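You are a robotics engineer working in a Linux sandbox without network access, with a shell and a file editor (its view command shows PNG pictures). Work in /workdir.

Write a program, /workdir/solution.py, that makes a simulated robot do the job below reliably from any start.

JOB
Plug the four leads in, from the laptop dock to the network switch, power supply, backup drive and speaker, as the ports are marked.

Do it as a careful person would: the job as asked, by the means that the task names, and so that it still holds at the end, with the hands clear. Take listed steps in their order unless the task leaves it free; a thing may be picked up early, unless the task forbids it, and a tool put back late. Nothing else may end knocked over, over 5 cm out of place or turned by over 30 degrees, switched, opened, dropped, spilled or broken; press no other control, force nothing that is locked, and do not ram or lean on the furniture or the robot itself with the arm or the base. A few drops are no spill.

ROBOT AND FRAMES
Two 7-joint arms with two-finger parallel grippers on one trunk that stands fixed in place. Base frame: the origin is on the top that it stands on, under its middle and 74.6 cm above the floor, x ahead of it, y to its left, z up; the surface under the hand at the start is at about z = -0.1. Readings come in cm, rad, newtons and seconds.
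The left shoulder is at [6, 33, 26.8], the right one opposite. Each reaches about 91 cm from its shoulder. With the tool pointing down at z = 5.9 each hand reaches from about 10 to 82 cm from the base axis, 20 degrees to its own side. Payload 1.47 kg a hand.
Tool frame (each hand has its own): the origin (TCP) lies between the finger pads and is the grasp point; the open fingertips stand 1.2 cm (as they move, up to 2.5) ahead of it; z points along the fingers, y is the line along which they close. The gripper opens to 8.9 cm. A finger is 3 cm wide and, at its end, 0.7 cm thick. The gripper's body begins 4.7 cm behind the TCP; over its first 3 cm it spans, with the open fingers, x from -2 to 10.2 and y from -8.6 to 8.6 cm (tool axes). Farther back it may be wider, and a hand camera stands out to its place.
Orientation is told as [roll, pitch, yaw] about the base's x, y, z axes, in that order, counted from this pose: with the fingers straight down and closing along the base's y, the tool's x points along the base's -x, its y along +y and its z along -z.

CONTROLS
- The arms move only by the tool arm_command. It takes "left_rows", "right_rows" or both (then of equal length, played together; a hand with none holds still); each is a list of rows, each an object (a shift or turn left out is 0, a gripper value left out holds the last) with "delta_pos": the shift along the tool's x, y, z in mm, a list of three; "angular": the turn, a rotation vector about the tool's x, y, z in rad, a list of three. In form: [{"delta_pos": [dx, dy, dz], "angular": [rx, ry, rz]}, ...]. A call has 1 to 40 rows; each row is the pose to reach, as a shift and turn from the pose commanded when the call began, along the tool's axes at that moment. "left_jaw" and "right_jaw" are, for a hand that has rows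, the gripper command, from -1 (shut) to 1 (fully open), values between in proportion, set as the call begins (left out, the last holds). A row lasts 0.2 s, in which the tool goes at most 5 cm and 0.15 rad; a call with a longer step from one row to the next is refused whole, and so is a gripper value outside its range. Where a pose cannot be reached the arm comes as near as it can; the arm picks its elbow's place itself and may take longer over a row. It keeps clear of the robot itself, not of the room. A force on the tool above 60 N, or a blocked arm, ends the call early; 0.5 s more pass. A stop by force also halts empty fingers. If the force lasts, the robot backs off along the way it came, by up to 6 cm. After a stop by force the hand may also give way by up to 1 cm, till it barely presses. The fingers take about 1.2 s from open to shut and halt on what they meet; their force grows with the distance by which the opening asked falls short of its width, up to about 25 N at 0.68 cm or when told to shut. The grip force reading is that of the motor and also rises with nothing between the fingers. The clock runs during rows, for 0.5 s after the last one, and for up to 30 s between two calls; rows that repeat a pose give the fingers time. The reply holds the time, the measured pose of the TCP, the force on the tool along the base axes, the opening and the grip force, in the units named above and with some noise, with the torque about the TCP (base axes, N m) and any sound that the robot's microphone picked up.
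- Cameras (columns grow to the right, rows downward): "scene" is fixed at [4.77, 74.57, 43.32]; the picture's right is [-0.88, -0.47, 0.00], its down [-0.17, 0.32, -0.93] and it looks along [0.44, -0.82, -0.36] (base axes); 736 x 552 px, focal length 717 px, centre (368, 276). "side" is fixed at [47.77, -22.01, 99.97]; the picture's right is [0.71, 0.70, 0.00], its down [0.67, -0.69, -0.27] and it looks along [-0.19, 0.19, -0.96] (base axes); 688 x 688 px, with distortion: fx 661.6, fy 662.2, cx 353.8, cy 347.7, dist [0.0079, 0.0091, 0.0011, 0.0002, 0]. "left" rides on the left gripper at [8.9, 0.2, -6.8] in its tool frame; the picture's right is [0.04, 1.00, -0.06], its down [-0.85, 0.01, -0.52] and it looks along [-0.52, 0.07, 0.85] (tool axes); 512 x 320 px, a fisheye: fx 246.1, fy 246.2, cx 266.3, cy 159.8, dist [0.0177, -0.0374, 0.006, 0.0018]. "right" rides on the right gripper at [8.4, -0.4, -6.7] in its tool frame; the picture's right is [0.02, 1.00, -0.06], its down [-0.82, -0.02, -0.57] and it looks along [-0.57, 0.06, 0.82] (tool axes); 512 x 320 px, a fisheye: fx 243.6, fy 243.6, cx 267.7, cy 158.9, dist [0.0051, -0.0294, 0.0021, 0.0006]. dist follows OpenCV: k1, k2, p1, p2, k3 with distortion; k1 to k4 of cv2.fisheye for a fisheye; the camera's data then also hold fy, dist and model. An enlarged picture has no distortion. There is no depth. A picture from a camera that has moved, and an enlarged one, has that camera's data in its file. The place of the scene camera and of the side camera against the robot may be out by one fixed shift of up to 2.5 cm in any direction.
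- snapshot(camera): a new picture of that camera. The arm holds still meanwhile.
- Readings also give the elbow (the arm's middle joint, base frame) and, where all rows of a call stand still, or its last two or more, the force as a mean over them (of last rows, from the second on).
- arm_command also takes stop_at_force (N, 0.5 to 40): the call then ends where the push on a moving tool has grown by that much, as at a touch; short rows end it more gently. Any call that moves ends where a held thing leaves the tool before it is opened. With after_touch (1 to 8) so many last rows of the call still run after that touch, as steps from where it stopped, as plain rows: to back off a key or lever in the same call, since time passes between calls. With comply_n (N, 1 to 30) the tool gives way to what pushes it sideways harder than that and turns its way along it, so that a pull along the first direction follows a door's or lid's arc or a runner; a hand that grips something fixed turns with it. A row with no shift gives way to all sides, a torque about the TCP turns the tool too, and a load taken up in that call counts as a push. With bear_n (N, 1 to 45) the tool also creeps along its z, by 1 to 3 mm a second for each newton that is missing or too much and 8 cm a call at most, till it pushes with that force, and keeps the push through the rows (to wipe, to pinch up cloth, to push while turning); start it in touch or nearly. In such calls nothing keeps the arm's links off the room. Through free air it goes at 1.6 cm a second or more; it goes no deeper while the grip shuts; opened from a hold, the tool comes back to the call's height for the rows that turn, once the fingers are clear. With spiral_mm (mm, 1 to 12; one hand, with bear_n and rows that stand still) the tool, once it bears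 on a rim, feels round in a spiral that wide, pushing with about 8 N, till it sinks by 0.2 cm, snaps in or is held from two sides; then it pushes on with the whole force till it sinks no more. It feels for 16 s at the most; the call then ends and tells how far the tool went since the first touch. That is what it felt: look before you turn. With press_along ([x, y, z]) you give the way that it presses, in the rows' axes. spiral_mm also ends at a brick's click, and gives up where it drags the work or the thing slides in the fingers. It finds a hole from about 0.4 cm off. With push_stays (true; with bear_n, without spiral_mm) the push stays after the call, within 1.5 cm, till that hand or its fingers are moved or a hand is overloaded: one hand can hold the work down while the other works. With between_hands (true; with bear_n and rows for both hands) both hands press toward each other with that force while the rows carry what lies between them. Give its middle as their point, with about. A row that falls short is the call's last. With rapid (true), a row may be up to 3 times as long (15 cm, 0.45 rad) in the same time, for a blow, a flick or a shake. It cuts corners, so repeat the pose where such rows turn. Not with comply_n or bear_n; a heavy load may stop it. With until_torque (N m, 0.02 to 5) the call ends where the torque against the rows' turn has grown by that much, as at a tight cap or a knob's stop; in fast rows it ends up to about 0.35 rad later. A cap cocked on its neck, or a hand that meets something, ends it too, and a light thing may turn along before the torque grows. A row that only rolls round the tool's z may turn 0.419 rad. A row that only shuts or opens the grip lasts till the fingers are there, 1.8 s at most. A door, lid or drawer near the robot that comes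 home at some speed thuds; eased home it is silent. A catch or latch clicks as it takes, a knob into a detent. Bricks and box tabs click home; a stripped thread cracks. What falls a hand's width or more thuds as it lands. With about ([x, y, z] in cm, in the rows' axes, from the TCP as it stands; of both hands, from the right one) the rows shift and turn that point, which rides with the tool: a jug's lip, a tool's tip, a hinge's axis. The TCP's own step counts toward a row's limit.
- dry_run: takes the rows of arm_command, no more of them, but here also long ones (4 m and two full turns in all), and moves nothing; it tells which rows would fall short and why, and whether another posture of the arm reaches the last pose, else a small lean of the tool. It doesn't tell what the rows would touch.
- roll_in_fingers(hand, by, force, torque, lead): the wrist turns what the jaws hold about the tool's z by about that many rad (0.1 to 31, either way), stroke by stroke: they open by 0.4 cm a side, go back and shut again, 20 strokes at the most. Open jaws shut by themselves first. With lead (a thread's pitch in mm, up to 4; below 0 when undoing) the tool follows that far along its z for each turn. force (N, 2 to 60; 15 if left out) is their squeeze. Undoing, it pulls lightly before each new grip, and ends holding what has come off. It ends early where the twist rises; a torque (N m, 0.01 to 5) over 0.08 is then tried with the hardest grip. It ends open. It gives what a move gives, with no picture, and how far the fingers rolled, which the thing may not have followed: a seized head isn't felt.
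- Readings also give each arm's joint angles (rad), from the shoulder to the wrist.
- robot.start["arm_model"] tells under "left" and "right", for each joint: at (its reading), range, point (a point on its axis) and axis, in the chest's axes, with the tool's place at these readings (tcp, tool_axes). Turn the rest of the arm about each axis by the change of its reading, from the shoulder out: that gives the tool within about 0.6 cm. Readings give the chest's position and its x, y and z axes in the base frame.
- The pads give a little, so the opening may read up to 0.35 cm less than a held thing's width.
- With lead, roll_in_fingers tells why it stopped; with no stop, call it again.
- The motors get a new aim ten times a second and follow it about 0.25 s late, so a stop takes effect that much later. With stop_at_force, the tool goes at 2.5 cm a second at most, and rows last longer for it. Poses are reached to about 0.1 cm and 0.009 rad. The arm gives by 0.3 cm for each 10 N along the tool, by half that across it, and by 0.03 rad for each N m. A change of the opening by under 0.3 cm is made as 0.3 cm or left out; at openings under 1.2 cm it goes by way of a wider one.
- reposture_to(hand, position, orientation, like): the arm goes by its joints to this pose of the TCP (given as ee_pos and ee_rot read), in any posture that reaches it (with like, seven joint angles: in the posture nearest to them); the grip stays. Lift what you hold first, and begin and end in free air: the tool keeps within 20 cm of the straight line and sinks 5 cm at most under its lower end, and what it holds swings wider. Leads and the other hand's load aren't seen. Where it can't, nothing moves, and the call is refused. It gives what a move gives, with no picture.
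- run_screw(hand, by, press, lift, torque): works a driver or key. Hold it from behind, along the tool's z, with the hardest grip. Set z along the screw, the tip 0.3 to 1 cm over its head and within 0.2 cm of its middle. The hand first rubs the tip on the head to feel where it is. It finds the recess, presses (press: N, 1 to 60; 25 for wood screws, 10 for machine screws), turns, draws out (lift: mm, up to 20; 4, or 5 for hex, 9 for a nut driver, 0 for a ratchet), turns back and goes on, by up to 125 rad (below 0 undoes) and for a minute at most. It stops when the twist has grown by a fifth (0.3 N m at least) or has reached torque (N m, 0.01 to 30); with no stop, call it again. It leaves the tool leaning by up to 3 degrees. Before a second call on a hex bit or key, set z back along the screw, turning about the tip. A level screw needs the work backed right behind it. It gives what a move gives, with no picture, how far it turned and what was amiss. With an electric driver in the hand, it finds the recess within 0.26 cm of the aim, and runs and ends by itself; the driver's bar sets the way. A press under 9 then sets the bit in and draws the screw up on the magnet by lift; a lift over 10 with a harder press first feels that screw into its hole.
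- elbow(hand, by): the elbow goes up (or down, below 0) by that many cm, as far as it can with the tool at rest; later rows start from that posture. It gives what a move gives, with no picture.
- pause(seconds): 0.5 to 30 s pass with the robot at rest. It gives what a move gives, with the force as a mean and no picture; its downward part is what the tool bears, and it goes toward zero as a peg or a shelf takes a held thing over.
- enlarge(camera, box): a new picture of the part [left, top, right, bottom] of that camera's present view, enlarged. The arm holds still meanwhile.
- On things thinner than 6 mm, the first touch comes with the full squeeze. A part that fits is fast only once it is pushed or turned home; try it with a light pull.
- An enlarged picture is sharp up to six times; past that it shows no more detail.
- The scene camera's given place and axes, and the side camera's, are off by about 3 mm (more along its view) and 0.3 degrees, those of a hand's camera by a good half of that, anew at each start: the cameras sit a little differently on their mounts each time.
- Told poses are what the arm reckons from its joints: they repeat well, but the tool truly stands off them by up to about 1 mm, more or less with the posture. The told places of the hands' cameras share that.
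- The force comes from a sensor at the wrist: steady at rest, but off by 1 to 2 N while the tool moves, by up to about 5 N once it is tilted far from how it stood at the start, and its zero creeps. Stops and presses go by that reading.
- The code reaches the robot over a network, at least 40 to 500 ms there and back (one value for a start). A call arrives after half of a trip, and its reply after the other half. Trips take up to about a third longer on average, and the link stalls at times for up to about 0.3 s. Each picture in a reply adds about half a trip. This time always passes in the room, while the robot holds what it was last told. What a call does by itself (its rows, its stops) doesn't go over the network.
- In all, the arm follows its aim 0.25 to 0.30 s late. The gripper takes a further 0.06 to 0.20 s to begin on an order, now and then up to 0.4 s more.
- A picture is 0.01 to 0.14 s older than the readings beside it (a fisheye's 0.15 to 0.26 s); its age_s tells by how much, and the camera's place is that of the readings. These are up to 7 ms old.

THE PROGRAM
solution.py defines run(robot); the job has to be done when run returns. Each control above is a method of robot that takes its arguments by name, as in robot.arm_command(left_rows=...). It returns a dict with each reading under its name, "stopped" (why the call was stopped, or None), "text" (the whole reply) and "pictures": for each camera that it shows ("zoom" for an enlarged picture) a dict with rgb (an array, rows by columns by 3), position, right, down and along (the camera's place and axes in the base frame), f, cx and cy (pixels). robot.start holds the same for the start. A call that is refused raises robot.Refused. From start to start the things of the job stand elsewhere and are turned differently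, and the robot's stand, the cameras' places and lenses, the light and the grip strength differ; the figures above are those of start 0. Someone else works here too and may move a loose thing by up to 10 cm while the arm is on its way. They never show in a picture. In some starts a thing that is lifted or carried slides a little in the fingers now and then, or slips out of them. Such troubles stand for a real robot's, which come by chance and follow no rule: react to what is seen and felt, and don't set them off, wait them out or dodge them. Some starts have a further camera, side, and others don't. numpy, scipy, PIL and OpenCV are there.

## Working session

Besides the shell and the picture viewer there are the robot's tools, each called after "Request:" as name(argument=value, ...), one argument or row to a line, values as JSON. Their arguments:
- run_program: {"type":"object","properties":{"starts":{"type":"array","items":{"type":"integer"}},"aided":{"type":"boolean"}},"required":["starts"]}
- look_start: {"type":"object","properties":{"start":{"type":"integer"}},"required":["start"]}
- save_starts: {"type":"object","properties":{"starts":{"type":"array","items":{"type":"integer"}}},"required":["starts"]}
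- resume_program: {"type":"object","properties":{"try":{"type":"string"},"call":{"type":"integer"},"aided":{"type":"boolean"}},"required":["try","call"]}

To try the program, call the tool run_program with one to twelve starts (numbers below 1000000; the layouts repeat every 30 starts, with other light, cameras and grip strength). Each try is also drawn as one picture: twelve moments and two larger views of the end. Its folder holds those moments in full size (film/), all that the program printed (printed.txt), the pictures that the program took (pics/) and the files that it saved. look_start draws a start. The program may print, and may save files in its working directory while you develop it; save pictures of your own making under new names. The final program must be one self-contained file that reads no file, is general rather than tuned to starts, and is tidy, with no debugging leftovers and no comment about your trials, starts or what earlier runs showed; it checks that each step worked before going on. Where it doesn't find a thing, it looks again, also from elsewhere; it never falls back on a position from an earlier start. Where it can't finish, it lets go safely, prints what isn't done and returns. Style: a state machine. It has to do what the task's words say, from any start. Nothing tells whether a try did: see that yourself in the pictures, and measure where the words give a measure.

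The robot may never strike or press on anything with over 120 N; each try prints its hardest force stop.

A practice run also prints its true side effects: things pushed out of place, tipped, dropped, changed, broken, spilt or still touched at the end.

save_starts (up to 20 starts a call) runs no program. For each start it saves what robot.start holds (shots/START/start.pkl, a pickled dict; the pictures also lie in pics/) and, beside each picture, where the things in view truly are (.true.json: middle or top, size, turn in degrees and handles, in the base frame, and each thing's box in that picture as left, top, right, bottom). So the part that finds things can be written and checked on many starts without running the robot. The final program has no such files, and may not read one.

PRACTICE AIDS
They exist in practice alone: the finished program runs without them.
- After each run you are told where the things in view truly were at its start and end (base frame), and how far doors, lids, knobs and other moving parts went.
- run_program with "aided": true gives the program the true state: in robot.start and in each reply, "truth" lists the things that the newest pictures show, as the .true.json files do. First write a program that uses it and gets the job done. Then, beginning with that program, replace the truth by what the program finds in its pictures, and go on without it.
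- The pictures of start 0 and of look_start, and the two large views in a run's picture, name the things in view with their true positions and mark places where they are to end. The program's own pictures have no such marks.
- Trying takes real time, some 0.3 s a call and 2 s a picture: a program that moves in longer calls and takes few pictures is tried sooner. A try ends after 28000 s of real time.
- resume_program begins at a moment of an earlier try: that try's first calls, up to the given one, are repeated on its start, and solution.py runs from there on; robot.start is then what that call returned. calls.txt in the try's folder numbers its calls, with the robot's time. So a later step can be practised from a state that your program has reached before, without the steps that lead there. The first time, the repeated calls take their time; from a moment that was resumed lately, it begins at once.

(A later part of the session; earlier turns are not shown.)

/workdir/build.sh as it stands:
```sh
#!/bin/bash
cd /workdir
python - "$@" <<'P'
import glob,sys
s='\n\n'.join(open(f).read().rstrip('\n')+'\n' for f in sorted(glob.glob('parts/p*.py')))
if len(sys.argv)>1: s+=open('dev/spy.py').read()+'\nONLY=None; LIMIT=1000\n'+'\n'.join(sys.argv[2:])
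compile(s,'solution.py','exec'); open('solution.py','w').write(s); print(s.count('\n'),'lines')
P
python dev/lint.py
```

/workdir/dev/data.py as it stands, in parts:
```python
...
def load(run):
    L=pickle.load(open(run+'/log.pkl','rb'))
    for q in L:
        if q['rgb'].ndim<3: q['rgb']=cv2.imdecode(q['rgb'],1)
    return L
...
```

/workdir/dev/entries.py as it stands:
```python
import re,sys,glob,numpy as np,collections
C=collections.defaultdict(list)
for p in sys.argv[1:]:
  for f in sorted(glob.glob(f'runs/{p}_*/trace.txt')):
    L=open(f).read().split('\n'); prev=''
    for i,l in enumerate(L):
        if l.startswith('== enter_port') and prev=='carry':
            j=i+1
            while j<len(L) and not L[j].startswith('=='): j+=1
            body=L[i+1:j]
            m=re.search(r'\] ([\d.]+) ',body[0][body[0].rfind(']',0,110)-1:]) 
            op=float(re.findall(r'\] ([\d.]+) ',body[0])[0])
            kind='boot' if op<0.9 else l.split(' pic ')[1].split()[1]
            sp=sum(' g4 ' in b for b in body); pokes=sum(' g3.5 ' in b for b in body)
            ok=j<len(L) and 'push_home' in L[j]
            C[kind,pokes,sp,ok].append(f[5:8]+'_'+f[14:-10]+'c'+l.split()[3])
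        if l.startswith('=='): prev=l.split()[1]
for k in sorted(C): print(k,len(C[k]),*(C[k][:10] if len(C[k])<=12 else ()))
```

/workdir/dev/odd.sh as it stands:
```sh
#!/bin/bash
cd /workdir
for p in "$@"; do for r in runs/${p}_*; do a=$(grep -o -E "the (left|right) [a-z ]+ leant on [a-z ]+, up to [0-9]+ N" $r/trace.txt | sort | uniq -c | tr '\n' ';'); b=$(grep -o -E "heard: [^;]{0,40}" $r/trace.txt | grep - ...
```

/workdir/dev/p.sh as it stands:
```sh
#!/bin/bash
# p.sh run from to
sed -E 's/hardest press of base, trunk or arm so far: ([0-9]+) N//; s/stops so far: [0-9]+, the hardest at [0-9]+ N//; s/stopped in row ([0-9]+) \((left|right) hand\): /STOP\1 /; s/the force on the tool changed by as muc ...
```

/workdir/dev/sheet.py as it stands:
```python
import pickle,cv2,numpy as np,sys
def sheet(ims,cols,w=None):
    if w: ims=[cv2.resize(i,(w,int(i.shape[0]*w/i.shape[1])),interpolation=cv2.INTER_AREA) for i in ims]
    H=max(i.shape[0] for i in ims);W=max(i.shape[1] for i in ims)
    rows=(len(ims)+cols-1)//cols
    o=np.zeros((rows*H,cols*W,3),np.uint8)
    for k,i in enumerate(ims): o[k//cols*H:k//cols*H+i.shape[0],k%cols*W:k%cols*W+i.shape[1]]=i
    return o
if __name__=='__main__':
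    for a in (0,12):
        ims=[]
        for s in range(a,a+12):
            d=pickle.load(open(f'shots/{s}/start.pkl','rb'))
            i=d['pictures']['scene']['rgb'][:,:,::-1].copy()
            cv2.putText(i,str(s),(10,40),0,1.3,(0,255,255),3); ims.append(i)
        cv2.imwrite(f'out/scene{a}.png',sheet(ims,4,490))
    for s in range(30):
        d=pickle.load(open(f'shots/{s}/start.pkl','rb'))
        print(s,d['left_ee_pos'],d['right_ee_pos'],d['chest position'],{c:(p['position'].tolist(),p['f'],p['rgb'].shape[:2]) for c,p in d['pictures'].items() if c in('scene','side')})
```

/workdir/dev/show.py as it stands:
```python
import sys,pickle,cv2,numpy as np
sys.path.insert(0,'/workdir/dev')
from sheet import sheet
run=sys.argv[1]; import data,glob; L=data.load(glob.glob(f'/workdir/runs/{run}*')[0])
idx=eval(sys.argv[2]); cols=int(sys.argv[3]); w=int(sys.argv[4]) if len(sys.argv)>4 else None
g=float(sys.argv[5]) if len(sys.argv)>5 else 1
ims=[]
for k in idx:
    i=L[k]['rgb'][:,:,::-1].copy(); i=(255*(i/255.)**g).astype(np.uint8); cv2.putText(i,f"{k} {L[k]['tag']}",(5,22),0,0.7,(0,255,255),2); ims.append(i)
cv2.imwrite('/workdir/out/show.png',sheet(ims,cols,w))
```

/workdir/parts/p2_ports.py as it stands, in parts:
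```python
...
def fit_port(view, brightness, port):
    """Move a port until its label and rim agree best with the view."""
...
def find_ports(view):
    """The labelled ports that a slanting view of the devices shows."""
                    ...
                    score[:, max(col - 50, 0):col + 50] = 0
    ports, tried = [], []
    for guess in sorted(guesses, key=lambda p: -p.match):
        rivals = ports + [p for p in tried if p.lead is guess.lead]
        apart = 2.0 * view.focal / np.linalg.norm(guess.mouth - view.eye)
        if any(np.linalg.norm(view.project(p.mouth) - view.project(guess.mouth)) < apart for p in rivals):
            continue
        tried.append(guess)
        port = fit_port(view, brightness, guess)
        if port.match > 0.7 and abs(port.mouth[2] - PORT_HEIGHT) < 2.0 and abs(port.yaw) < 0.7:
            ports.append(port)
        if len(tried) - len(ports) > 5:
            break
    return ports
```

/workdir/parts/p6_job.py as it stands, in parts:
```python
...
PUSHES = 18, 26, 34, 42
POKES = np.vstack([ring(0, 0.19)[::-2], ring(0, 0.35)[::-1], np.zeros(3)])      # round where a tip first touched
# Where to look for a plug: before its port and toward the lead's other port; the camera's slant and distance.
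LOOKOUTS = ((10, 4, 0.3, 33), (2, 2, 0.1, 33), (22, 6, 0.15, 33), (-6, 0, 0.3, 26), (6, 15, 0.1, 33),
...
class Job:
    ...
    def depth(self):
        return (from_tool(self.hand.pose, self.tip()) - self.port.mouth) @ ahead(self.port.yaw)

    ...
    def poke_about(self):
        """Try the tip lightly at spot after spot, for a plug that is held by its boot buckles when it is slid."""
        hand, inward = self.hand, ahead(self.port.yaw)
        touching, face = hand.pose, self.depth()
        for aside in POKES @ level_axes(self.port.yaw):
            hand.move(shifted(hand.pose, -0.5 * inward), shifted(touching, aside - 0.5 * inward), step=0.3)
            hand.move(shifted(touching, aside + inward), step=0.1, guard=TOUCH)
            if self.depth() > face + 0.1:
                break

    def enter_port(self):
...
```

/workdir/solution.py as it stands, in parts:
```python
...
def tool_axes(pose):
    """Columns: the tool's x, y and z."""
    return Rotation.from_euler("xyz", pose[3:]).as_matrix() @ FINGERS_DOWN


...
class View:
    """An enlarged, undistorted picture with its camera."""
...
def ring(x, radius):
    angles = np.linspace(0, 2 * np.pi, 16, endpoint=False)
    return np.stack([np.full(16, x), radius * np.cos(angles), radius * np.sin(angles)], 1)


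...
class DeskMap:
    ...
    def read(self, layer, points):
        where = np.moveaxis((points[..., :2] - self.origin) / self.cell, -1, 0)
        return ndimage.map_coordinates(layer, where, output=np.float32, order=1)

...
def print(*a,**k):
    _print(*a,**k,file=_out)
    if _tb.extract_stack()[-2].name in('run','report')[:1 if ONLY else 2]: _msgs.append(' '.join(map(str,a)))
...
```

View /workdir/out/show.png

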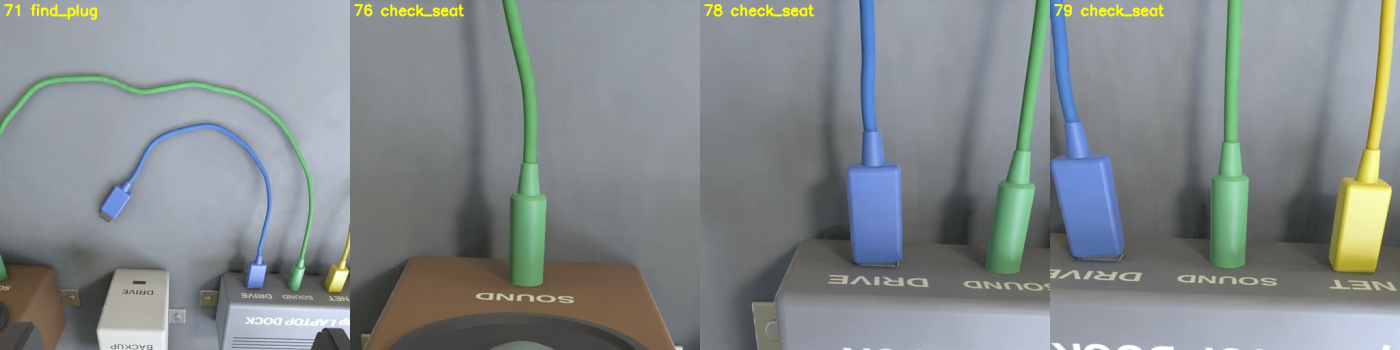

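Request:
run_program(
  starts=[332,342,343,344,345,346,347,348,349,350],
)

```text
start 332: the program ran to its end; ended at 752 s after 363 calls; force stops 0; side effects: none; picture: runs/067_start332/film.png
truly, at the start (base frame, cm): network lead middle [30.0, 16.3, 0.0]; network plug middle [42.0, 0.2, 0.4], turned -92.0 degrees; network plug middle [43.2, 31.5, 0.4], turned -92.0 degrees; power lead middle [26.0, 10.3, 0.2]; power plug middle [33.1, 6.3, 0.3], turned -109.0 degrees; power plug middle [34.4, 13.4, 0.3], turned -67.0 degrees; drive lead middle [36.0, -15.0, 0.0]; drive plug middle [41.2, -14.4, 0.2], turned -139.0 degrees; drive plug middle [43.5, -21.1, 0.2], turned -93.0 degrees; sound lead middle [32.8, -15.1, 0.0]; sound plug middle [45.1, 3.8, 0.3], turned -91.0 degrees; sound plug middle [43.0, -29.9, 0.3], turned -47.0 degrees
truly, at the end (base frame, cm): network lead middle [34.2, 15.4, 0.8]; network plug middle [46.4, -0.1, 2.7], turned -92.0 degrees; network plug middle [47.1, 31.2, 2.7], turned -91.0 degrees; power lead middle [39.0, 10.5, 1.3]; power plug middle [46.1, 4.3, 2.8], turned -92.0 degrees; power plug middle [46.5, 16.7, 2.8], turned -91.0 degrees; drive lead middle [38.6, -14.6, 1.7]; drive plug middle [45.9, -8.9, 2.7], turned -92.0 degrees; drive plug middle [45.6, -21.3, 2.7], turned -91.0 degrees; sound lead middle [33.0, -20.6, 0.8]; sound plug middle [46.3, -4.5, 2.7], turned -91.0 degrees; sound plug middle [45.6, -35.8, 2.7], turned -92.0 degrees
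.sF.sRs.n.nF.p.p.dF.d
END t 752 cpu 49; WANT 46.2,-0.2 46.9,31.1 46.0,4.3 46.3,16.6 45.7,-8.9 45.4,-21.3 46.2,-4.6 45.4,-35.8 z2.8 x1

start 342: the program ran to its end; ended at 779 s after 443 calls; force stops 0; side effects: none; picture: runs/067_start342/film.png
truly, at the start (base frame, cm): network lead middle [20.8, 40.9, 0.0]; network plug middle [24.3, 23.5, 0.5], turned -63.0 degrees; network plug middle [37.8, 55.6, 0.5], turned -98.0 degrees; power lead middle [25.0, 34.2, 0.1]; power plug middle [31.0, 27.6, 0.4], turned -86.0 degrees; power plug middle [33.4, 38.6, 0.4], turned -118.0 degrees; drive lead middle [34.3, 5.9, 0.0]; drive plug middle [43.3, 8.8, 0.3], turned -105.0 degrees; drive plug middle [40.2, -1.0, 0.3], turned -109.0 degrees; sound lead middle [31.4, 4.0, 0.0]; sound plug middle [42.5, 27.5, 0.4], turned -48.0 degrees; sound plug middle [38.5, -12.4, 0.4], turned -46.0 degrees
truly, at the end (base frame, cm): network lead middle [33.2, 32.3, 0.7]; network plug middle [44.2, 22.0, 2.8], turned -83.0 degrees; network plug middle [40.4, 53.1, 2.8], turned -82.0 degrees; power lead middle [35.3, 31.4, 1.8]; power plug middle [43.3, 26.4, 2.8], turned -84.0 degrees; power plug middle [41.9, 38.7, 2.9], turned -83.0 degrees; drive lead middle [38.4, 6.0, 1.7]; drive plug middle [44.9, 13.3, 2.8], turned -83.0 degrees; drive plug middle [46.4, 1.0, 2.8], turned -82.0 degrees; sound lead middle [35.2, 2.6, 0.7]; sound plug middle [44.7, 17.7, 2.8], turned -83.0 degrees; sound plug middle [48.4, -13.4, 2.8], turned -84.0 degrees
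.n.nF.s.F.sRsF.F.p.p.d.d
pick: the fingers came down on something x2; END t 779 cpu 58; WANT 44.0,22.1 40.2,53.2 43.2,26.4 41.7,38.7 44.8,13.3 46.3,1.0 44.6,17.7 48.3,-13.4 z2.9 x1

start 343: the program ran to its end; ended at 747 s after 403 calls; force stops 0; side effects: none; picture: runs/067_start343/film.png
truly, at the start (base frame, cm): network lead middle [26.1, 34.1, -0.1]; network plug middle [24.5, 12.7, 0.3], turned -168.0 degrees; network plug middle [40.4, 33.6, 0.3], turned -126.0 degrees; power lead middle [43.8, 24.1, -0.1]; power plug middle [48.8, 15.3, 0.3], turned -148.0 degrees; power plug middle [52.2, 26.3, 0.3], turned -108.0 degrees; drive lead middle [30.3, -8.0, -0.1]; drive plug middle [35.5, -4.0, 0.2], turned -122.0 degrees; drive plug middle [38.1, -15.2, 0.2], turned -108.0 degrees; sound lead middle [21.1, -10.2, -0.1]; sound plug middle [36.8, 1.3, 0.3], turned -120.0 degrees; sound plug middle [28.1, -25.4, 0.3], turned -72.0 degrees
truly, at the end (base frame, cm): network lead middle [42.8, 25.7, 0.8]; network plug middle [52.5, 35.9, 2.6], turned -97.0 degrees; network plug middle [48.7, 4.9, 2.6], turned -97.0 degrees; power lead middle [42.4, 16.3, 1.6]; power plug middle [49.0, 9.3, 2.6], turned -97.0 degrees; power plug middle [50.5, 21.6, 2.7], turned -97.0 degrees; drive lead middle [39.8, -9.7, 1.6]; drive plug middle [47.3, -3.8, 2.7], turned -97.0 degrees; drive plug middle [45.8, -16.1, 2.6], turned -97.0 degrees; sound lead middle [34.0, -12.8, 0.6]; sound plug middle [48.2, 0.5, 2.6], turned -97.0 degrees; sound plug middle [44.3, -30.6, 2.6], turned -97.0 degrees
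FF.n.n.s.sRsF.p.p.d.d
END t 747 cpu 52; WANT 48.5,4.9 52.4,35.9 48.8,9.3 50.4,21.6 47.1,-3.8 45.7,-16.1 48.1,0.6 44.3,-30.5 z2.7 x1

start 344: the program ran to its end; ended at 730 s after 397 calls; force stops 0; side effects: none; picture: runs/067_start344/film.png
truly, at the start (base frame, cm): network lead middle [26.7, 14.8, -0.3]; network plug middle [42.5, 1.0, 0.1], turned -79.0 degrees; network plug middle [34.9, 32.2, 0.1], turned -37.0 degrees; power lead middle [35.7, 13.8, -0.3]; power plug middle [42.8, 6.9, 0.1], turned -123.0 degrees; power plug middle [42.6, 22.2, 0.1], turned -58.0 degrees; drive lead middle [25.2, -3.2, -0.3]; drive plug middle [30.8, -4.0, 0.0], turned -172.0 degrees; drive plug middle [28.5, -13.3, 0.0], turned -132.0 degrees; sound lead middle [17.7, -10.1, -0.2]; sound plug middle [36.3, -1.2, 0.1], turned -95.0 degrees; sound plug middle [24.0, -24.0, 0.1], turned -120.0 degrees
truly, at the end (base frame, cm): network lead middle [35.2, 21.2, 0.4]; network plug middle [45.4, 3.1, 2.4], turned -94.0 degrees; network plug middle [47.9, 34.3, 2.4], turned -94.0 degrees; power lead middle [38.7, 13.7, 0.9]; power plug middle [45.5, 7.5, 2.4], turned -94.0 degrees; power plug middle [46.5, 19.9, 2.5], turned -94.0 degrees; drive lead middle [36.7, -11.2, 1.0]; drive plug middle [44.4, -5.7, 2.4], turned -94.0 degrees; drive plug middle [43.5, -18.0, 2.4], turned -94.0 degrees; sound lead middle [33.2, -15.7, 0.5]; sound plug middle [45.1, -1.3, 2.4], turned -94.0 degrees; sound plug middle [42.7, -32.5, 2.5], turned -95.0 degrees
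.p.p.n.n.s.sRsF.FF.d.d
pick: the fingers came down on something; free_plug: the drive lead caught on the way; END t 730 cpu 55; WANT 45.3,3.1 47.6,34.3 45.3,7.5 46.3,19.9 44.4,-5.7 43.4,-18.0 45.1,-1.4 42.6,-32.5 z2.6 x1

start 345: the program ran to its end; ended at 638 s after 332 calls; force stops 0; side effects: none; picture: runs/067_start345/film.png
truly, at the start (base frame, cm): network lead middle [26.0, 24.4, -0.4]; network plug middle [27.5, 4.8, 0.0], turned -99.0 degrees; network plug middle [46.8, 35.3, 0.0], turned -89.0 degrees; power lead middle [43.9, 22.4, -0.3]; power plug middle [50.9, 14.3, 0.0], turned -126.0 degrees; power plug middle [51.3, 26.6, 0.0], turned -105.0 degrees; drive lead middle [36.0, -15.8, -0.4]; drive plug middle [41.1, -3.8, -0.1], turned -40.0 degrees; drive plug middle [42.3, -23.0, -0.1], turned -70.0 degrees; sound lead middle [23.5, -14.0, -0.4]; sound plug middle [34.4, 4.2, 0.0], turned -70.0 degrees; sound plug middle [37.2, -30.8, 0.0], turned -113.0 degrees
truly, at the end (base frame, cm): network lead middle [38.5, 22.5, 0.4]; network plug middle [49.0, 3.9, 2.4], turned -97.0 degrees; network plug middle [52.7, 35.0, 2.4], turned -97.0 degrees; power lead middle [42.6, 15.0, 1.2]; power plug middle [49.2, 8.3, 2.3], turned -97.0 degrees; power plug middle [50.7, 20.6, 2.4], turned -96.0 degrees; drive lead middle [39.7, -9.7, 0.9]; drive plug middle [47.6, -4.8, 2.4], turned -97.0 degrees; drive plug middle [46.1, -17.1, 2.3], turned -96.0 degrees; sound lead middle [34.5, -14.6, 0.4]; sound plug middle [48.5, -0.5, 2.4], turned -97.0 degrees; sound plug middle [44.8, -31.6, 2.4], turned -97.0 degrees
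.n.n.s.sRsF.p.p.dF.d
END t 638 cpu 37; WANT 48.8,3.9 52.5,35.0 49.1,8.3 50.5,20.6 47.5,-4.8 46.1,-17.1 48.4,-0.5 44.7,-31.5 z2.5 x1

start 346: the program ran to its end; ended at 623 s after 363 calls; force stops 0; side effects: none; picture: runs/067_start346/film.png
truly, at the start (base frame, cm): network lead middle [24.6, 24.6, -0.7]; network plug middle [32.9, 9.2, -0.3], turned -61.0 degrees; network plug middle [35.9, 39.2, -0.3], turned -140.0 degrees; power lead middle [28.2, 7.5, -0.2]; power plug middle [36.4, 2.9, -0.3], turned -81.0 degrees; power plug middle [33.5, 17.4, -0.3], turned -56.0 degrees; drive lead middle [30.0, -16.8, -0.7]; drive plug middle [35.7, -9.2, -0.4], turned -54.0 degrees; drive plug middle [36.7, -15.9, -0.4], turned -29.0 degrees; sound lead middle [25.1, -14.2, -0.7]; sound plug middle [35.2, 0.4, -0.3], turned -108.0 degrees; sound plug middle [38.2, -33.5, -0.3], turned -106.0 degrees
truly, at the end (base frame, cm): network lead middle [28.3, 19.8, -0.1]; network plug middle [40.8, 3.3, 2.1], turned -90.0 degrees; network plug middle [40.5, 34.6, 2.0], turned -90.0 degrees; power lead middle [33.2, 12.3, 1.3]; power plug middle [40.4, 7.6, 2.1], turned -89.0 degrees; power plug middle [40.3, 20.0, 2.0], turned -88.0 degrees; drive lead middle [33.3, -11.3, 0.9]; drive plug middle [40.6, -5.5, 2.0], turned -89.0 degrees; drive plug middle [40.7, -17.9, 2.0], turned -90.0 degrees; sound lead middle [28.5, -16.5, 0.1]; sound plug middle [40.9, -1.1, 2.0], turned -90.0 degrees; sound plug middle [41.2, -32.4, 2.1], turned -90.0 degrees
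F.p.p.FF.n.n.s.s.d.d
pick: the fingers came down on something; free_plug: the network lead caught on the way; END t 623 cpu 55; WANT 40.5,3.3 40.3,34.5 40.3,7.7 40.2,20.0 40.4,-5.5 40.5,-18.0 40.7,-1.1 41.0,-32.5 z2.2 x1

start 347: the program ran to its end; ended at 553 s after 293 calls; force stops 0; side effects: none; picture: runs/067_start347/film.png
truly, at the start (base frame, cm): network lead middle [19.3, 14.3, 0.2]; network plug middle [30.1, -1.3, 0.6], turned -112.0 degrees; network plug middle [34.9, 27.1, 0.6], turned -95.0 degrees; power lead middle [31.0, 17.4, 0.2]; power plug middle [28.8, 7.4, 0.5], turned -158.0 degrees; power plug middle [39.1, 14.3, 0.5], turned -130.0 degrees; drive lead middle [27.4, -15.4, 0.2]; drive plug middle [37.6, -8.5, 0.4], turned -73.0 degrees; drive plug middle [30.9, -21.9, 0.4], turned -97.0 degrees; sound lead middle [18.7, -30.4, 0.2]; sound plug middle [17.4, -7.3, 0.5], turned -19.0 degrees; sound plug middle [33.4, -40.1, 0.5], turned -62.0 degrees
truly, at the end (base frame, cm): network lead middle [28.3, 10.5, 1.0]; network plug middle [39.6, -5.5, 2.9], turned -95.0 degrees; network plug middle [42.0, 25.7, 2.9], turned -94.0 degrees; power lead middle [33.3, 6.5, 1.9]; power plug middle [39.6, -1.1, 3.0], turned -94.0 degrees; power plug middle [40.6, 11.2, 2.9], turned -94.0 degrees; drive lead middle [31.0, -20.5, 2.2]; drive plug middle [38.6, -14.3, 2.9], turned -93.0 degrees; drive plug middle [37.7, -26.6, 3.0], turned -94.0 degrees; sound lead middle [26.8, -24.6, 0.9]; sound plug middle [39.3, -9.9, 2.9], turned -94.0 degrees; sound plug middle [36.9, -41.1, 3.0], turned -94.0 degrees
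.d.d.n.n.s.sRs.p.p
END t 553 cpu 33; WANT 39.5,-5.5 41.9,25.7 39.6,-1.1 40.6,11.3 38.6,-14.3 37.6,-26.6 39.2,-9.9 36.9,-41.2 z3.0 x1

start 348: the program ran to its end; ended at 557 s after 309 calls; force stops 0; side effects: none; picture: runs/067_start348/film.png
truly, at the start (base frame, cm): network lead middle [30.9, 25.6, -0.4]; network plug middle [42.8, 13.1, 0.0], turned -100.0 degrees; network plug middle [43.2, 45.2, 0.0], turned -61.0 degrees; power lead middle [28.1, 16.2, -0.2]; power plug middle [34.0, 7.2, 0.0], turned -108.0 degrees; power plug middle [36.2, 22.4, 0.0], turned -99.0 degrees; drive lead middle [33.0, -13.9, -0.4]; drive plug middle [42.5, -8.5, -0.1], turned -97.0 degrees; drive plug middle [37.3, -21.4, -0.1], turned -81.0 degrees; sound lead middle [25.3, -14.6, -0.4]; sound plug middle [42.4, 0.3, 0.0], turned -65.0 degrees; sound plug middle [32.5, -31.6, 0.0], turned -99.0 degrees
truly, at the end (base frame, cm): network lead middle [35.1, 23.8, 0.4]; network plug middle [46.3, 8.4, 2.4], turned -95.0 degrees; network plug middle [48.7, 39.6, 2.4], turned -94.0 degrees; power lead middle [39.4, 19.4, 1.4]; power plug middle [46.3, 12.8, 2.4], turned -94.0 degrees; power plug middle [47.3, 25.2, 2.4], turned -94.0 degrees; drive lead middle [37.5, -5.5, 1.2]; drive plug middle [45.2, -0.3, 2.4], turned -95.0 degrees; drive plug middle [44.3, -12.7, 2.4], turned -94.0 degrees; sound lead middle [32.5, -10.3, 0.3]; sound plug middle [46.0, 4.0, 2.4], turned -94.0 degrees; sound plug middle [43.5, -27.2, 2.4], turned -93.0 degrees
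.n.n.s.sRs.p.pF.d.d
END t 557 cpu 35; WANT 46.0,8.4 48.5,39.6 46.1,12.8 47.1,25.2 45.1,-0.4 44.2,-12.7 45.9,4.0 43.4,-27.2 z2.5 x1

start 349: the program ran to its end; ended at 702 s after 341 calls; force stops 0; side effects: none; picture: runs/067_start349/film.png
truly, at the start (base frame, cm): network lead middle [24.3, 16.3, 0.1]; network plug middle [41.1, 5.5, 0.5], turned -72.0 degrees; network plug middle [33.7, 30.4, 0.5], turned -97.0 degrees; power lead middle [25.6, 18.3, 0.1]; power plug middle [26.7, 15.1, 0.4], turned -55.0 degrees; power plug middle [37.2, 18.7, 0.4], turned -108.0 degrees; drive lead middle [31.1, -12.5, 0.1]; drive plug middle [38.8, -4.7, 0.3], turned -60.0 degrees; drive plug middle [36.8, -14.4, 0.3], turned -49.0 degrees; sound lead middle [18.6, -16.4, 0.1]; sound plug middle [30.2, -1.4, 0.4], turned -81.0 degrees; sound plug middle [33.0, -30.8, 0.4], turned -84.0 degrees
truly, at the end (base frame, cm): network lead middle [29.7, 20.2, 0.8]; network plug middle [42.7, 5.3, 2.8], turned -89.0 degrees; network plug middle [42.0, 36.6, 2.8], turned -89.0 degrees; power lead middle [34.8, 16.1, 1.9]; power plug middle [42.3, 9.7, 2.8], turned -88.0 degrees; power plug middle [42.0, 22.1, 2.9], turned -89.0 degrees; drive lead middle [35.4, -9.8, 1.9]; drive plug middle [42.6, -3.5, 2.8], turned -89.0 degrees; drive plug middle [42.9, -15.9, 2.9], turned -88.0 degrees; sound lead middle [30.7, -14.2, 0.8]; sound plug middle [42.8, 0.9, 2.8], turned -89.0 degrees; sound plug middle [43.6, -30.4, 2.8], turned -89.0 degrees
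.n.n.s.sRs.p.p.d.d
END t 702 cpu 32; WANT 42.3,5.0 41.8,36.6 42.2,9.7 41.9,22.1 42.4,-3.5 42.8,-15.9 42.7,0.9 43.4,-30.4 z2.9 x1

start 350: the program ran to its end; ended at 692 s after 349 calls; force stops 0; side effects: none; picture: runs/067_start350/film.png
truly, at the start (base frame, cm): network lead middle [26.3, 13.7, -0.3]; network plug middle [40.6, 2.0, 0.1], turned -42.0 degrees; network plug middle [32.0, 36.2, 0.1], turned -57.0 degrees; power lead middle [27.3, 15.6, -0.2]; power plug middle [31.2, 7.4, 0.1], turned -94.0 degrees; power plug middle [36.5, 18.9, 0.1], turned -107.0 degrees; drive lead middle [27.5, -11.3, -0.1]; drive plug middle [36.3, -8.7, 0.0], turned -113.0 degrees; drive plug middle [32.4, -20.3, 0.0], turned -122.0 degrees; sound lead middle [27.9, -19.3, -0.2]; sound plug middle [38.5, -3.2, 0.1], turned -94.0 degrees; sound plug middle [42.0, -34.0, 0.1], turned -92.0 degrees
truly, at the end (base frame, cm): network lead middle [27.5, 15.5, 0.5]; network plug middle [42.2, 2.9, 2.5], turned -80.0 degrees; network plug middle [36.9, 33.8, 2.5], turned -80.0 degrees; power lead middle [33.0, 12.8, 1.4]; power plug middle [41.2, 7.2, 2.5], turned -80.0 degrees; power plug middle [39.1, 19.5, 2.5], turned -81.0 degrees; drive lead middle [37.2, -12.9, 1.1]; drive plug middle [43.4, -5.8, 2.5], turned -80.0 degrees; drive plug middle [45.5, -18.0, 2.5], turned -80.0 degrees; sound lead middle [35.3, -20.9, 0.5]; sound plug middle [43.0, -1.4, 2.5], turned -80.0 degrees; sound plug middle [48.3, -32.2, 2.5], turned -80.0 degrees
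F.n.n.s.sRs.p.p.d.F.d
pick: the fingers came down on something; END t 692 cpu 40; WANT 42.1,2.8 36.9,33.8 41.1,7.3 39.0,19.5 43.3,-5.9 45.4,-18.1 42.9,-1.5 48.2,-32.3 z2.5 x1
```

```bash
cd /workdir && dev/odd.sh 067; python dev/entries.py 067; dev/p.sh 067_332 | awk '/== enter_port.*speaker/,/== push_home/' | grep -E "g3.5|b10|==" | cut -c1-120; dev/p.sh 067_349 | awk '/== gauge_port.*network laptop/,/== check_seat/' | grep -E "gauge|g3.5|b10|b[1-4]" | cut -c1-150
```

```text
runs/067_start332 snaps 8 E-27        1 heard: snap stopped in row 7 (left hand): it sa;      1 heard: snap stopped in row 7 (right hand): it s;
runs/067_start344 snaps 8 E-27        1 heard: snap stopped in row 7 (right hand): it s;
runs/067_start350 snaps 8 E-27        1 heard: snap stopped in row 7 (right hand): it s;
('boot', 1, 0, True) 6 067_343c214 067_344c222 067_345c148 067_346c289 067_347c197 067_348c135
('boot', 5, 0, True) 2 067_332c105 067_342c207
('boot', 8, 0, True) 1 067_350c160
('boot', 26, 0, True) 1 067_349c142
('drive', 1, 0, True) 4 067_332c290 067_346c313 067_346c337 067_350c264
('drive', 1, 1, True) 16
('network', 1, 0, True) 19
('network', 1, 1, True) 1 067_349c55
('power', 1, 0, True) 7 067_344c71 067_344c97 067_346c84 067_346c110 067_348c175 067_350c212 067_350c238
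('power', 1, 1, True) 13
('sound', 1, 0, True) 9 067_332c58 067_343c187 067_344c186 067_345c123 067_346c264 067_347c170 067_348c109 067_349c115 067_350c134
('sound', 1, 1, True) 1 067_342c140
== enter_port call 105 t 203 pic 38 sound speaker
 106 r [-1.31 0.04 -0.04] [ 0. -0.07 -0.03] [-0.71 0.58 -0.4 ] 0.68 g3.5 E-22 J2.3,-0.8 STOP13 touch
 108 r [-1.3 0.18 -0.08] [ 0. -0.07 -0.03] [-0.71 0.68 -0.5 ] 0.68 g3.5 E-22 J2.3,-0.8 STOP9 touch
 110 r [-1.3 0.11 -0.26] [ 0. -0.07 -0.03] [-1.02 0.78 -0.4 ] 0.68 g3.5 E-22 J2.3,-0.8 STOP8 touch
 112 r [-1.32 -0.02 -0.24] [ 0. -0.07 -0.03] [-0.9 0.18 -0.3 ] 0.68 g3.5 E-22 J2.3,-0.8 STOP9 touch
 114 r [-1.12 -0.2 -0.1 ] [ 0. -0.07 -0.03] [-0.41 0.39 -0.3 ] 0.68 g3.5 E-22 J2.3,-0.8 STOP10 touch
 115 r [-0.54 -0.17 -0.1 ] [ 0. -0.06 -0.02] [-9.41 0.5 0.7 ] 0.68 b10.0 E-22 J2.3,-0.8
== push_home call 115 t 227 pic 38 sound speaker
== enter_port call 126 t 248 pic 39 sound speaker
 127 r [-0.62 0.03 -0.08] [ 0. -0.25 -0.02] [-0.43 1.39 -0.1 ] 0.65 g3.5 E-22 J2.5,-0.6 STOP4 touch
 128 r [-0.53 0.02 -0.13] [ 0. -0.24 -0.02] [-10.63 1.27 1.2 ] 0.65 b10.0 E-22 J2.5,-0.7
== push_home call 128 t 252 pic 39 sound speaker
== gauge_port call 37 t 54 pic 20 network laptop dock
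 gauge
 gauge
 gauge
 51 l [40.31 5.25 2.34] [0. 0. 0.32] [-0.8 0.2 0.8] 2.48 g3.5 E31 J1.8,-1.2 STOP12 touch
 56 l [-0.89 -0.02 0.05] [-0. 0. 0.02] [-0.7 -0.18 -0.2 ] 1.52 g3.5 E31 J1.8,-1.3 STOP16 touch
 57 l [-0.87 -0.03 0.06] [-0. 0.01 0.02] [-9.69 0.63 1.1 ] 1.52 b10.0 E31 J1.8,-1.3
 58 l [-0.19 0.23 0. ] [ 0. -0.01 0.03] [-0.51 -0.49 -0.2 ] 1.52 b10.0 g4 E31 J1.8,-1.3 went: [0.69, 0.26, -0.06] STOP7 it sank and bears again, or is
 59 l [-0.01 0.24 0.06] [0.01 0.01 0.02] [-17.77 5.52 3.8 ] 1.52 b18.0 E31 J1.8,-1.3
 60 l [0.42 0.24 0.05] [0.01 0.01 0.02] [-26.38 5.33 4.7 ] 1.52 b26.0 E31 J1.7,-1.3 heard: snap
 61 l [0.4 0.24 0.03] [0.01 0. 0.02] [-0.9 0.02 -0.2 ] 1.52 g3.5 E31 J1.8,-1.3 STOP4 touch
```

```bash
cd /workdir && dev/p.sh 067_349 | awk '/== enter_port call 142/,/== push_home/' | grep -E "g3.5|b10" | awk '{printf "%s ",$3}'; echo; dev/p.sh 067_349 | grep -E "gauge |gauge$|cam|desk" -A0 | cut -c1-120; dev/p.sh 067_349 | grep -A4 " desk " | cut -c1-150; python dev/show.py 067_start349 "[20,21,22,8]" 4 380 0.8
```

```text
[-1.16 [-1.15 [-1.27 [-1.26 [-1.27 [-1.26 [-1.28 [-1.24 [-1.15 [-1.28 [-1.26 [-1.29 [-1.27 [-1.27 [-1.28 [-1.31 [-1.29 [-1.31 [-1.3 [-1.27 [-1.3 [-1.3 [-1.29 [-1.3 [-1.3 [-1.13 [-0.5 
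 cam [array([ 0.2 , -0.16, -0.38]), array([-0.06, 0.1 , 0. ])]
--
 desk 0.034904556684688615 0.023815298983516097 [43.67 2.98 0.03] [[ -0.11 0.01 0.07 0.11 0.04 0.05 0.01 0.04]
--
 gauge
--
 gauge
--
 gauge
--
 gauge ('network', array([ 0.08, 33.64, 3.08]), 0.97)
--
 gauge ('sound', array([ 0.14, -2.06, 2.96]), 0.94)
--
 gauge ('sound', array([ 0.11, -33.36, 2.93]), 0.96)
--
 gauge ('power', array([0.14, 6.79, 2.96]), 0.89)
--
 gauge ('power', array([ 0.15, 19.15, 3. ]), 0.93)
--
 gauge ('drive', array([ 0.11, -6.46, 2.99]), 0.94)
--
 gauge ('drive', array([ 0.14, -18.87, 2.93]), 0.99)
 desk 0.034904556684688615 0.023815298983516097 [43.67 2.98 0.03] [[ -0.11 0.01 0.07 0.11 0.04 0.05 0.01 0.04]
 [ 2.09 33.6 6.56 19.11 -6.49 -18.92 -2.16 -33.36]
 [ 3. 3. 3. 3. 3. 3. 3. 3. ]
 [ 0.94 0.98 0.91 0.88 0.95 0.98 0.92 0.91]]
== take_stock call 31 t 44 pic 16
```

View /workdir/out/show.png

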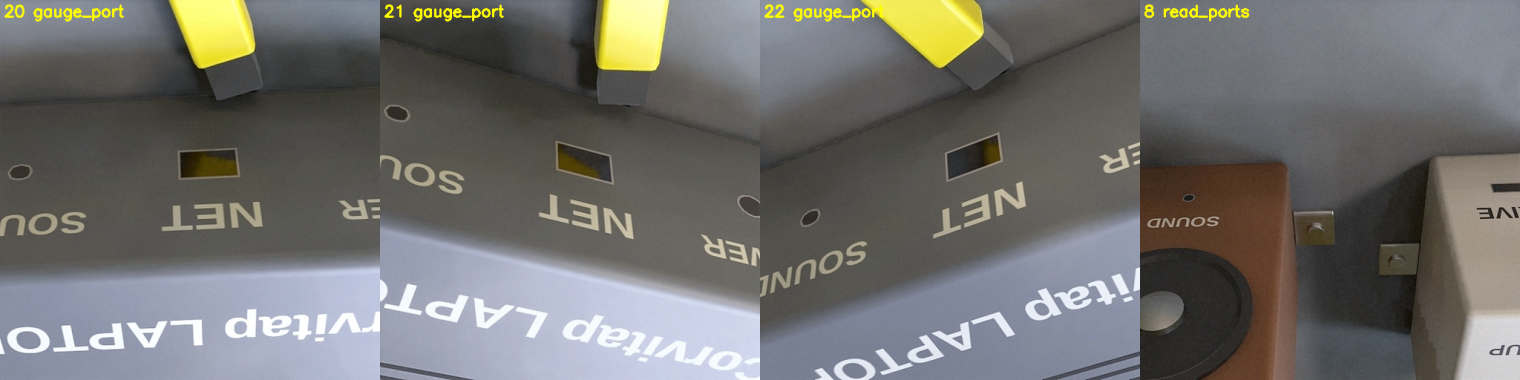

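```bash
cd /workdir && python - <<'E'
def edit(f,*pairs):
    s=open(f).read()
    for a,b in pairs:
        assert s.count(a)==1,a
        s=s.replace(a,b)
    open(f,'w').write(s)
edit('parts/p6_job.py',('''            if self.depth() > face + 0.1:
                break
''','''            face = min(face, self.depth())
            if self.depth() > face + 0.1:
                break
'''),('''POKES = np.vstack([ring(0, 0.19)[::-2], ring(0, 0.35)[::-1], np.zeros(3)])      # round where a tip first touched
''','''# Where to poke for a port, from where the tip first touched.
POKES = np.vstack([ring(0, 0.19)[::-2], np.zeros(3), ring(0, 0.35)[::-1], np.zeros(3)])
'''))
edit('parts/p2_ports.py',('''        port = fit_port(view, brightness, guess)
''','''        port = max((fit_port(view, layer, guess) for layer in (brightness, np.sqrt(view.grey))), key=lambda p: p.match)
'''))
E
./build.sh && cp solution.py out/new_sol.py && ./build.sh dev "LIMIT=2400" && cat > dev/portcmp.py <<'E'
import sys,pickle,glob,cv2,numpy as np,time
sys.path.insert(0,'out')
import new_sol as N, sol_dev as O
tn=to=0;n=0;same=0
for f in sys.argv[1:]:
    log=pickle.load(open(f+'/log.pkl','rb'))
    for i,q in enumerate(log):
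        if q['tag'] in('read_ports','gauge_port'):
            p=dict(q,rgb=cv2.imdecode(q['rgb'],1)); c=N.tool_axes(q['pose'])@q['err']
            t=time.time(); a=O.find_ports(O.View(p,c)); to+=time.time()-t
            t=time.time(); b=N.find_ports(N.View(p,c)); tn+=time.time()-t; n+=1
            for x in b:
                m=[y for y in a if y.lead.name==x.lead.name and np.linalg.norm(y.mouth-x.mouth)<0.05]
                if m: same+=1
                else: print(f[-3:],i,q['tag'],'new',x.lead.name,x.mouth.round(2),round(x.match,2),[(y.mouth.round(2),round(y.match,2)) for y in a if np.linalg.norm(y.mouth-x.mouth)<2])
            for y in a:
                if not any(np.linalg.norm(y.mouth-x.mouth)<2 for x in b): print(f,i,'lost',y.lead.name)
print(n,same,to/n,tn/n)
E
python dev/portcmp.py runs/067_start349 runs/067_start34[2-8] runs/067_start350 runs/062_start33[3-6] 2>&1 | tail -30
```

```text
1586 lines
unused: []
long lines: 0
1662 lines
unused: []
long lines: 0
349 20 gauge_port new network [43.65  5.34  2.99] 0.91 []
349 21 gauge_port new network [43.65  5.24  3.07] 0.96 []
349 22 gauge_port new network [43.66  5.44  3.01] 0.94 []
282 369 0.6484507508311711 0.7999202757016987
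```

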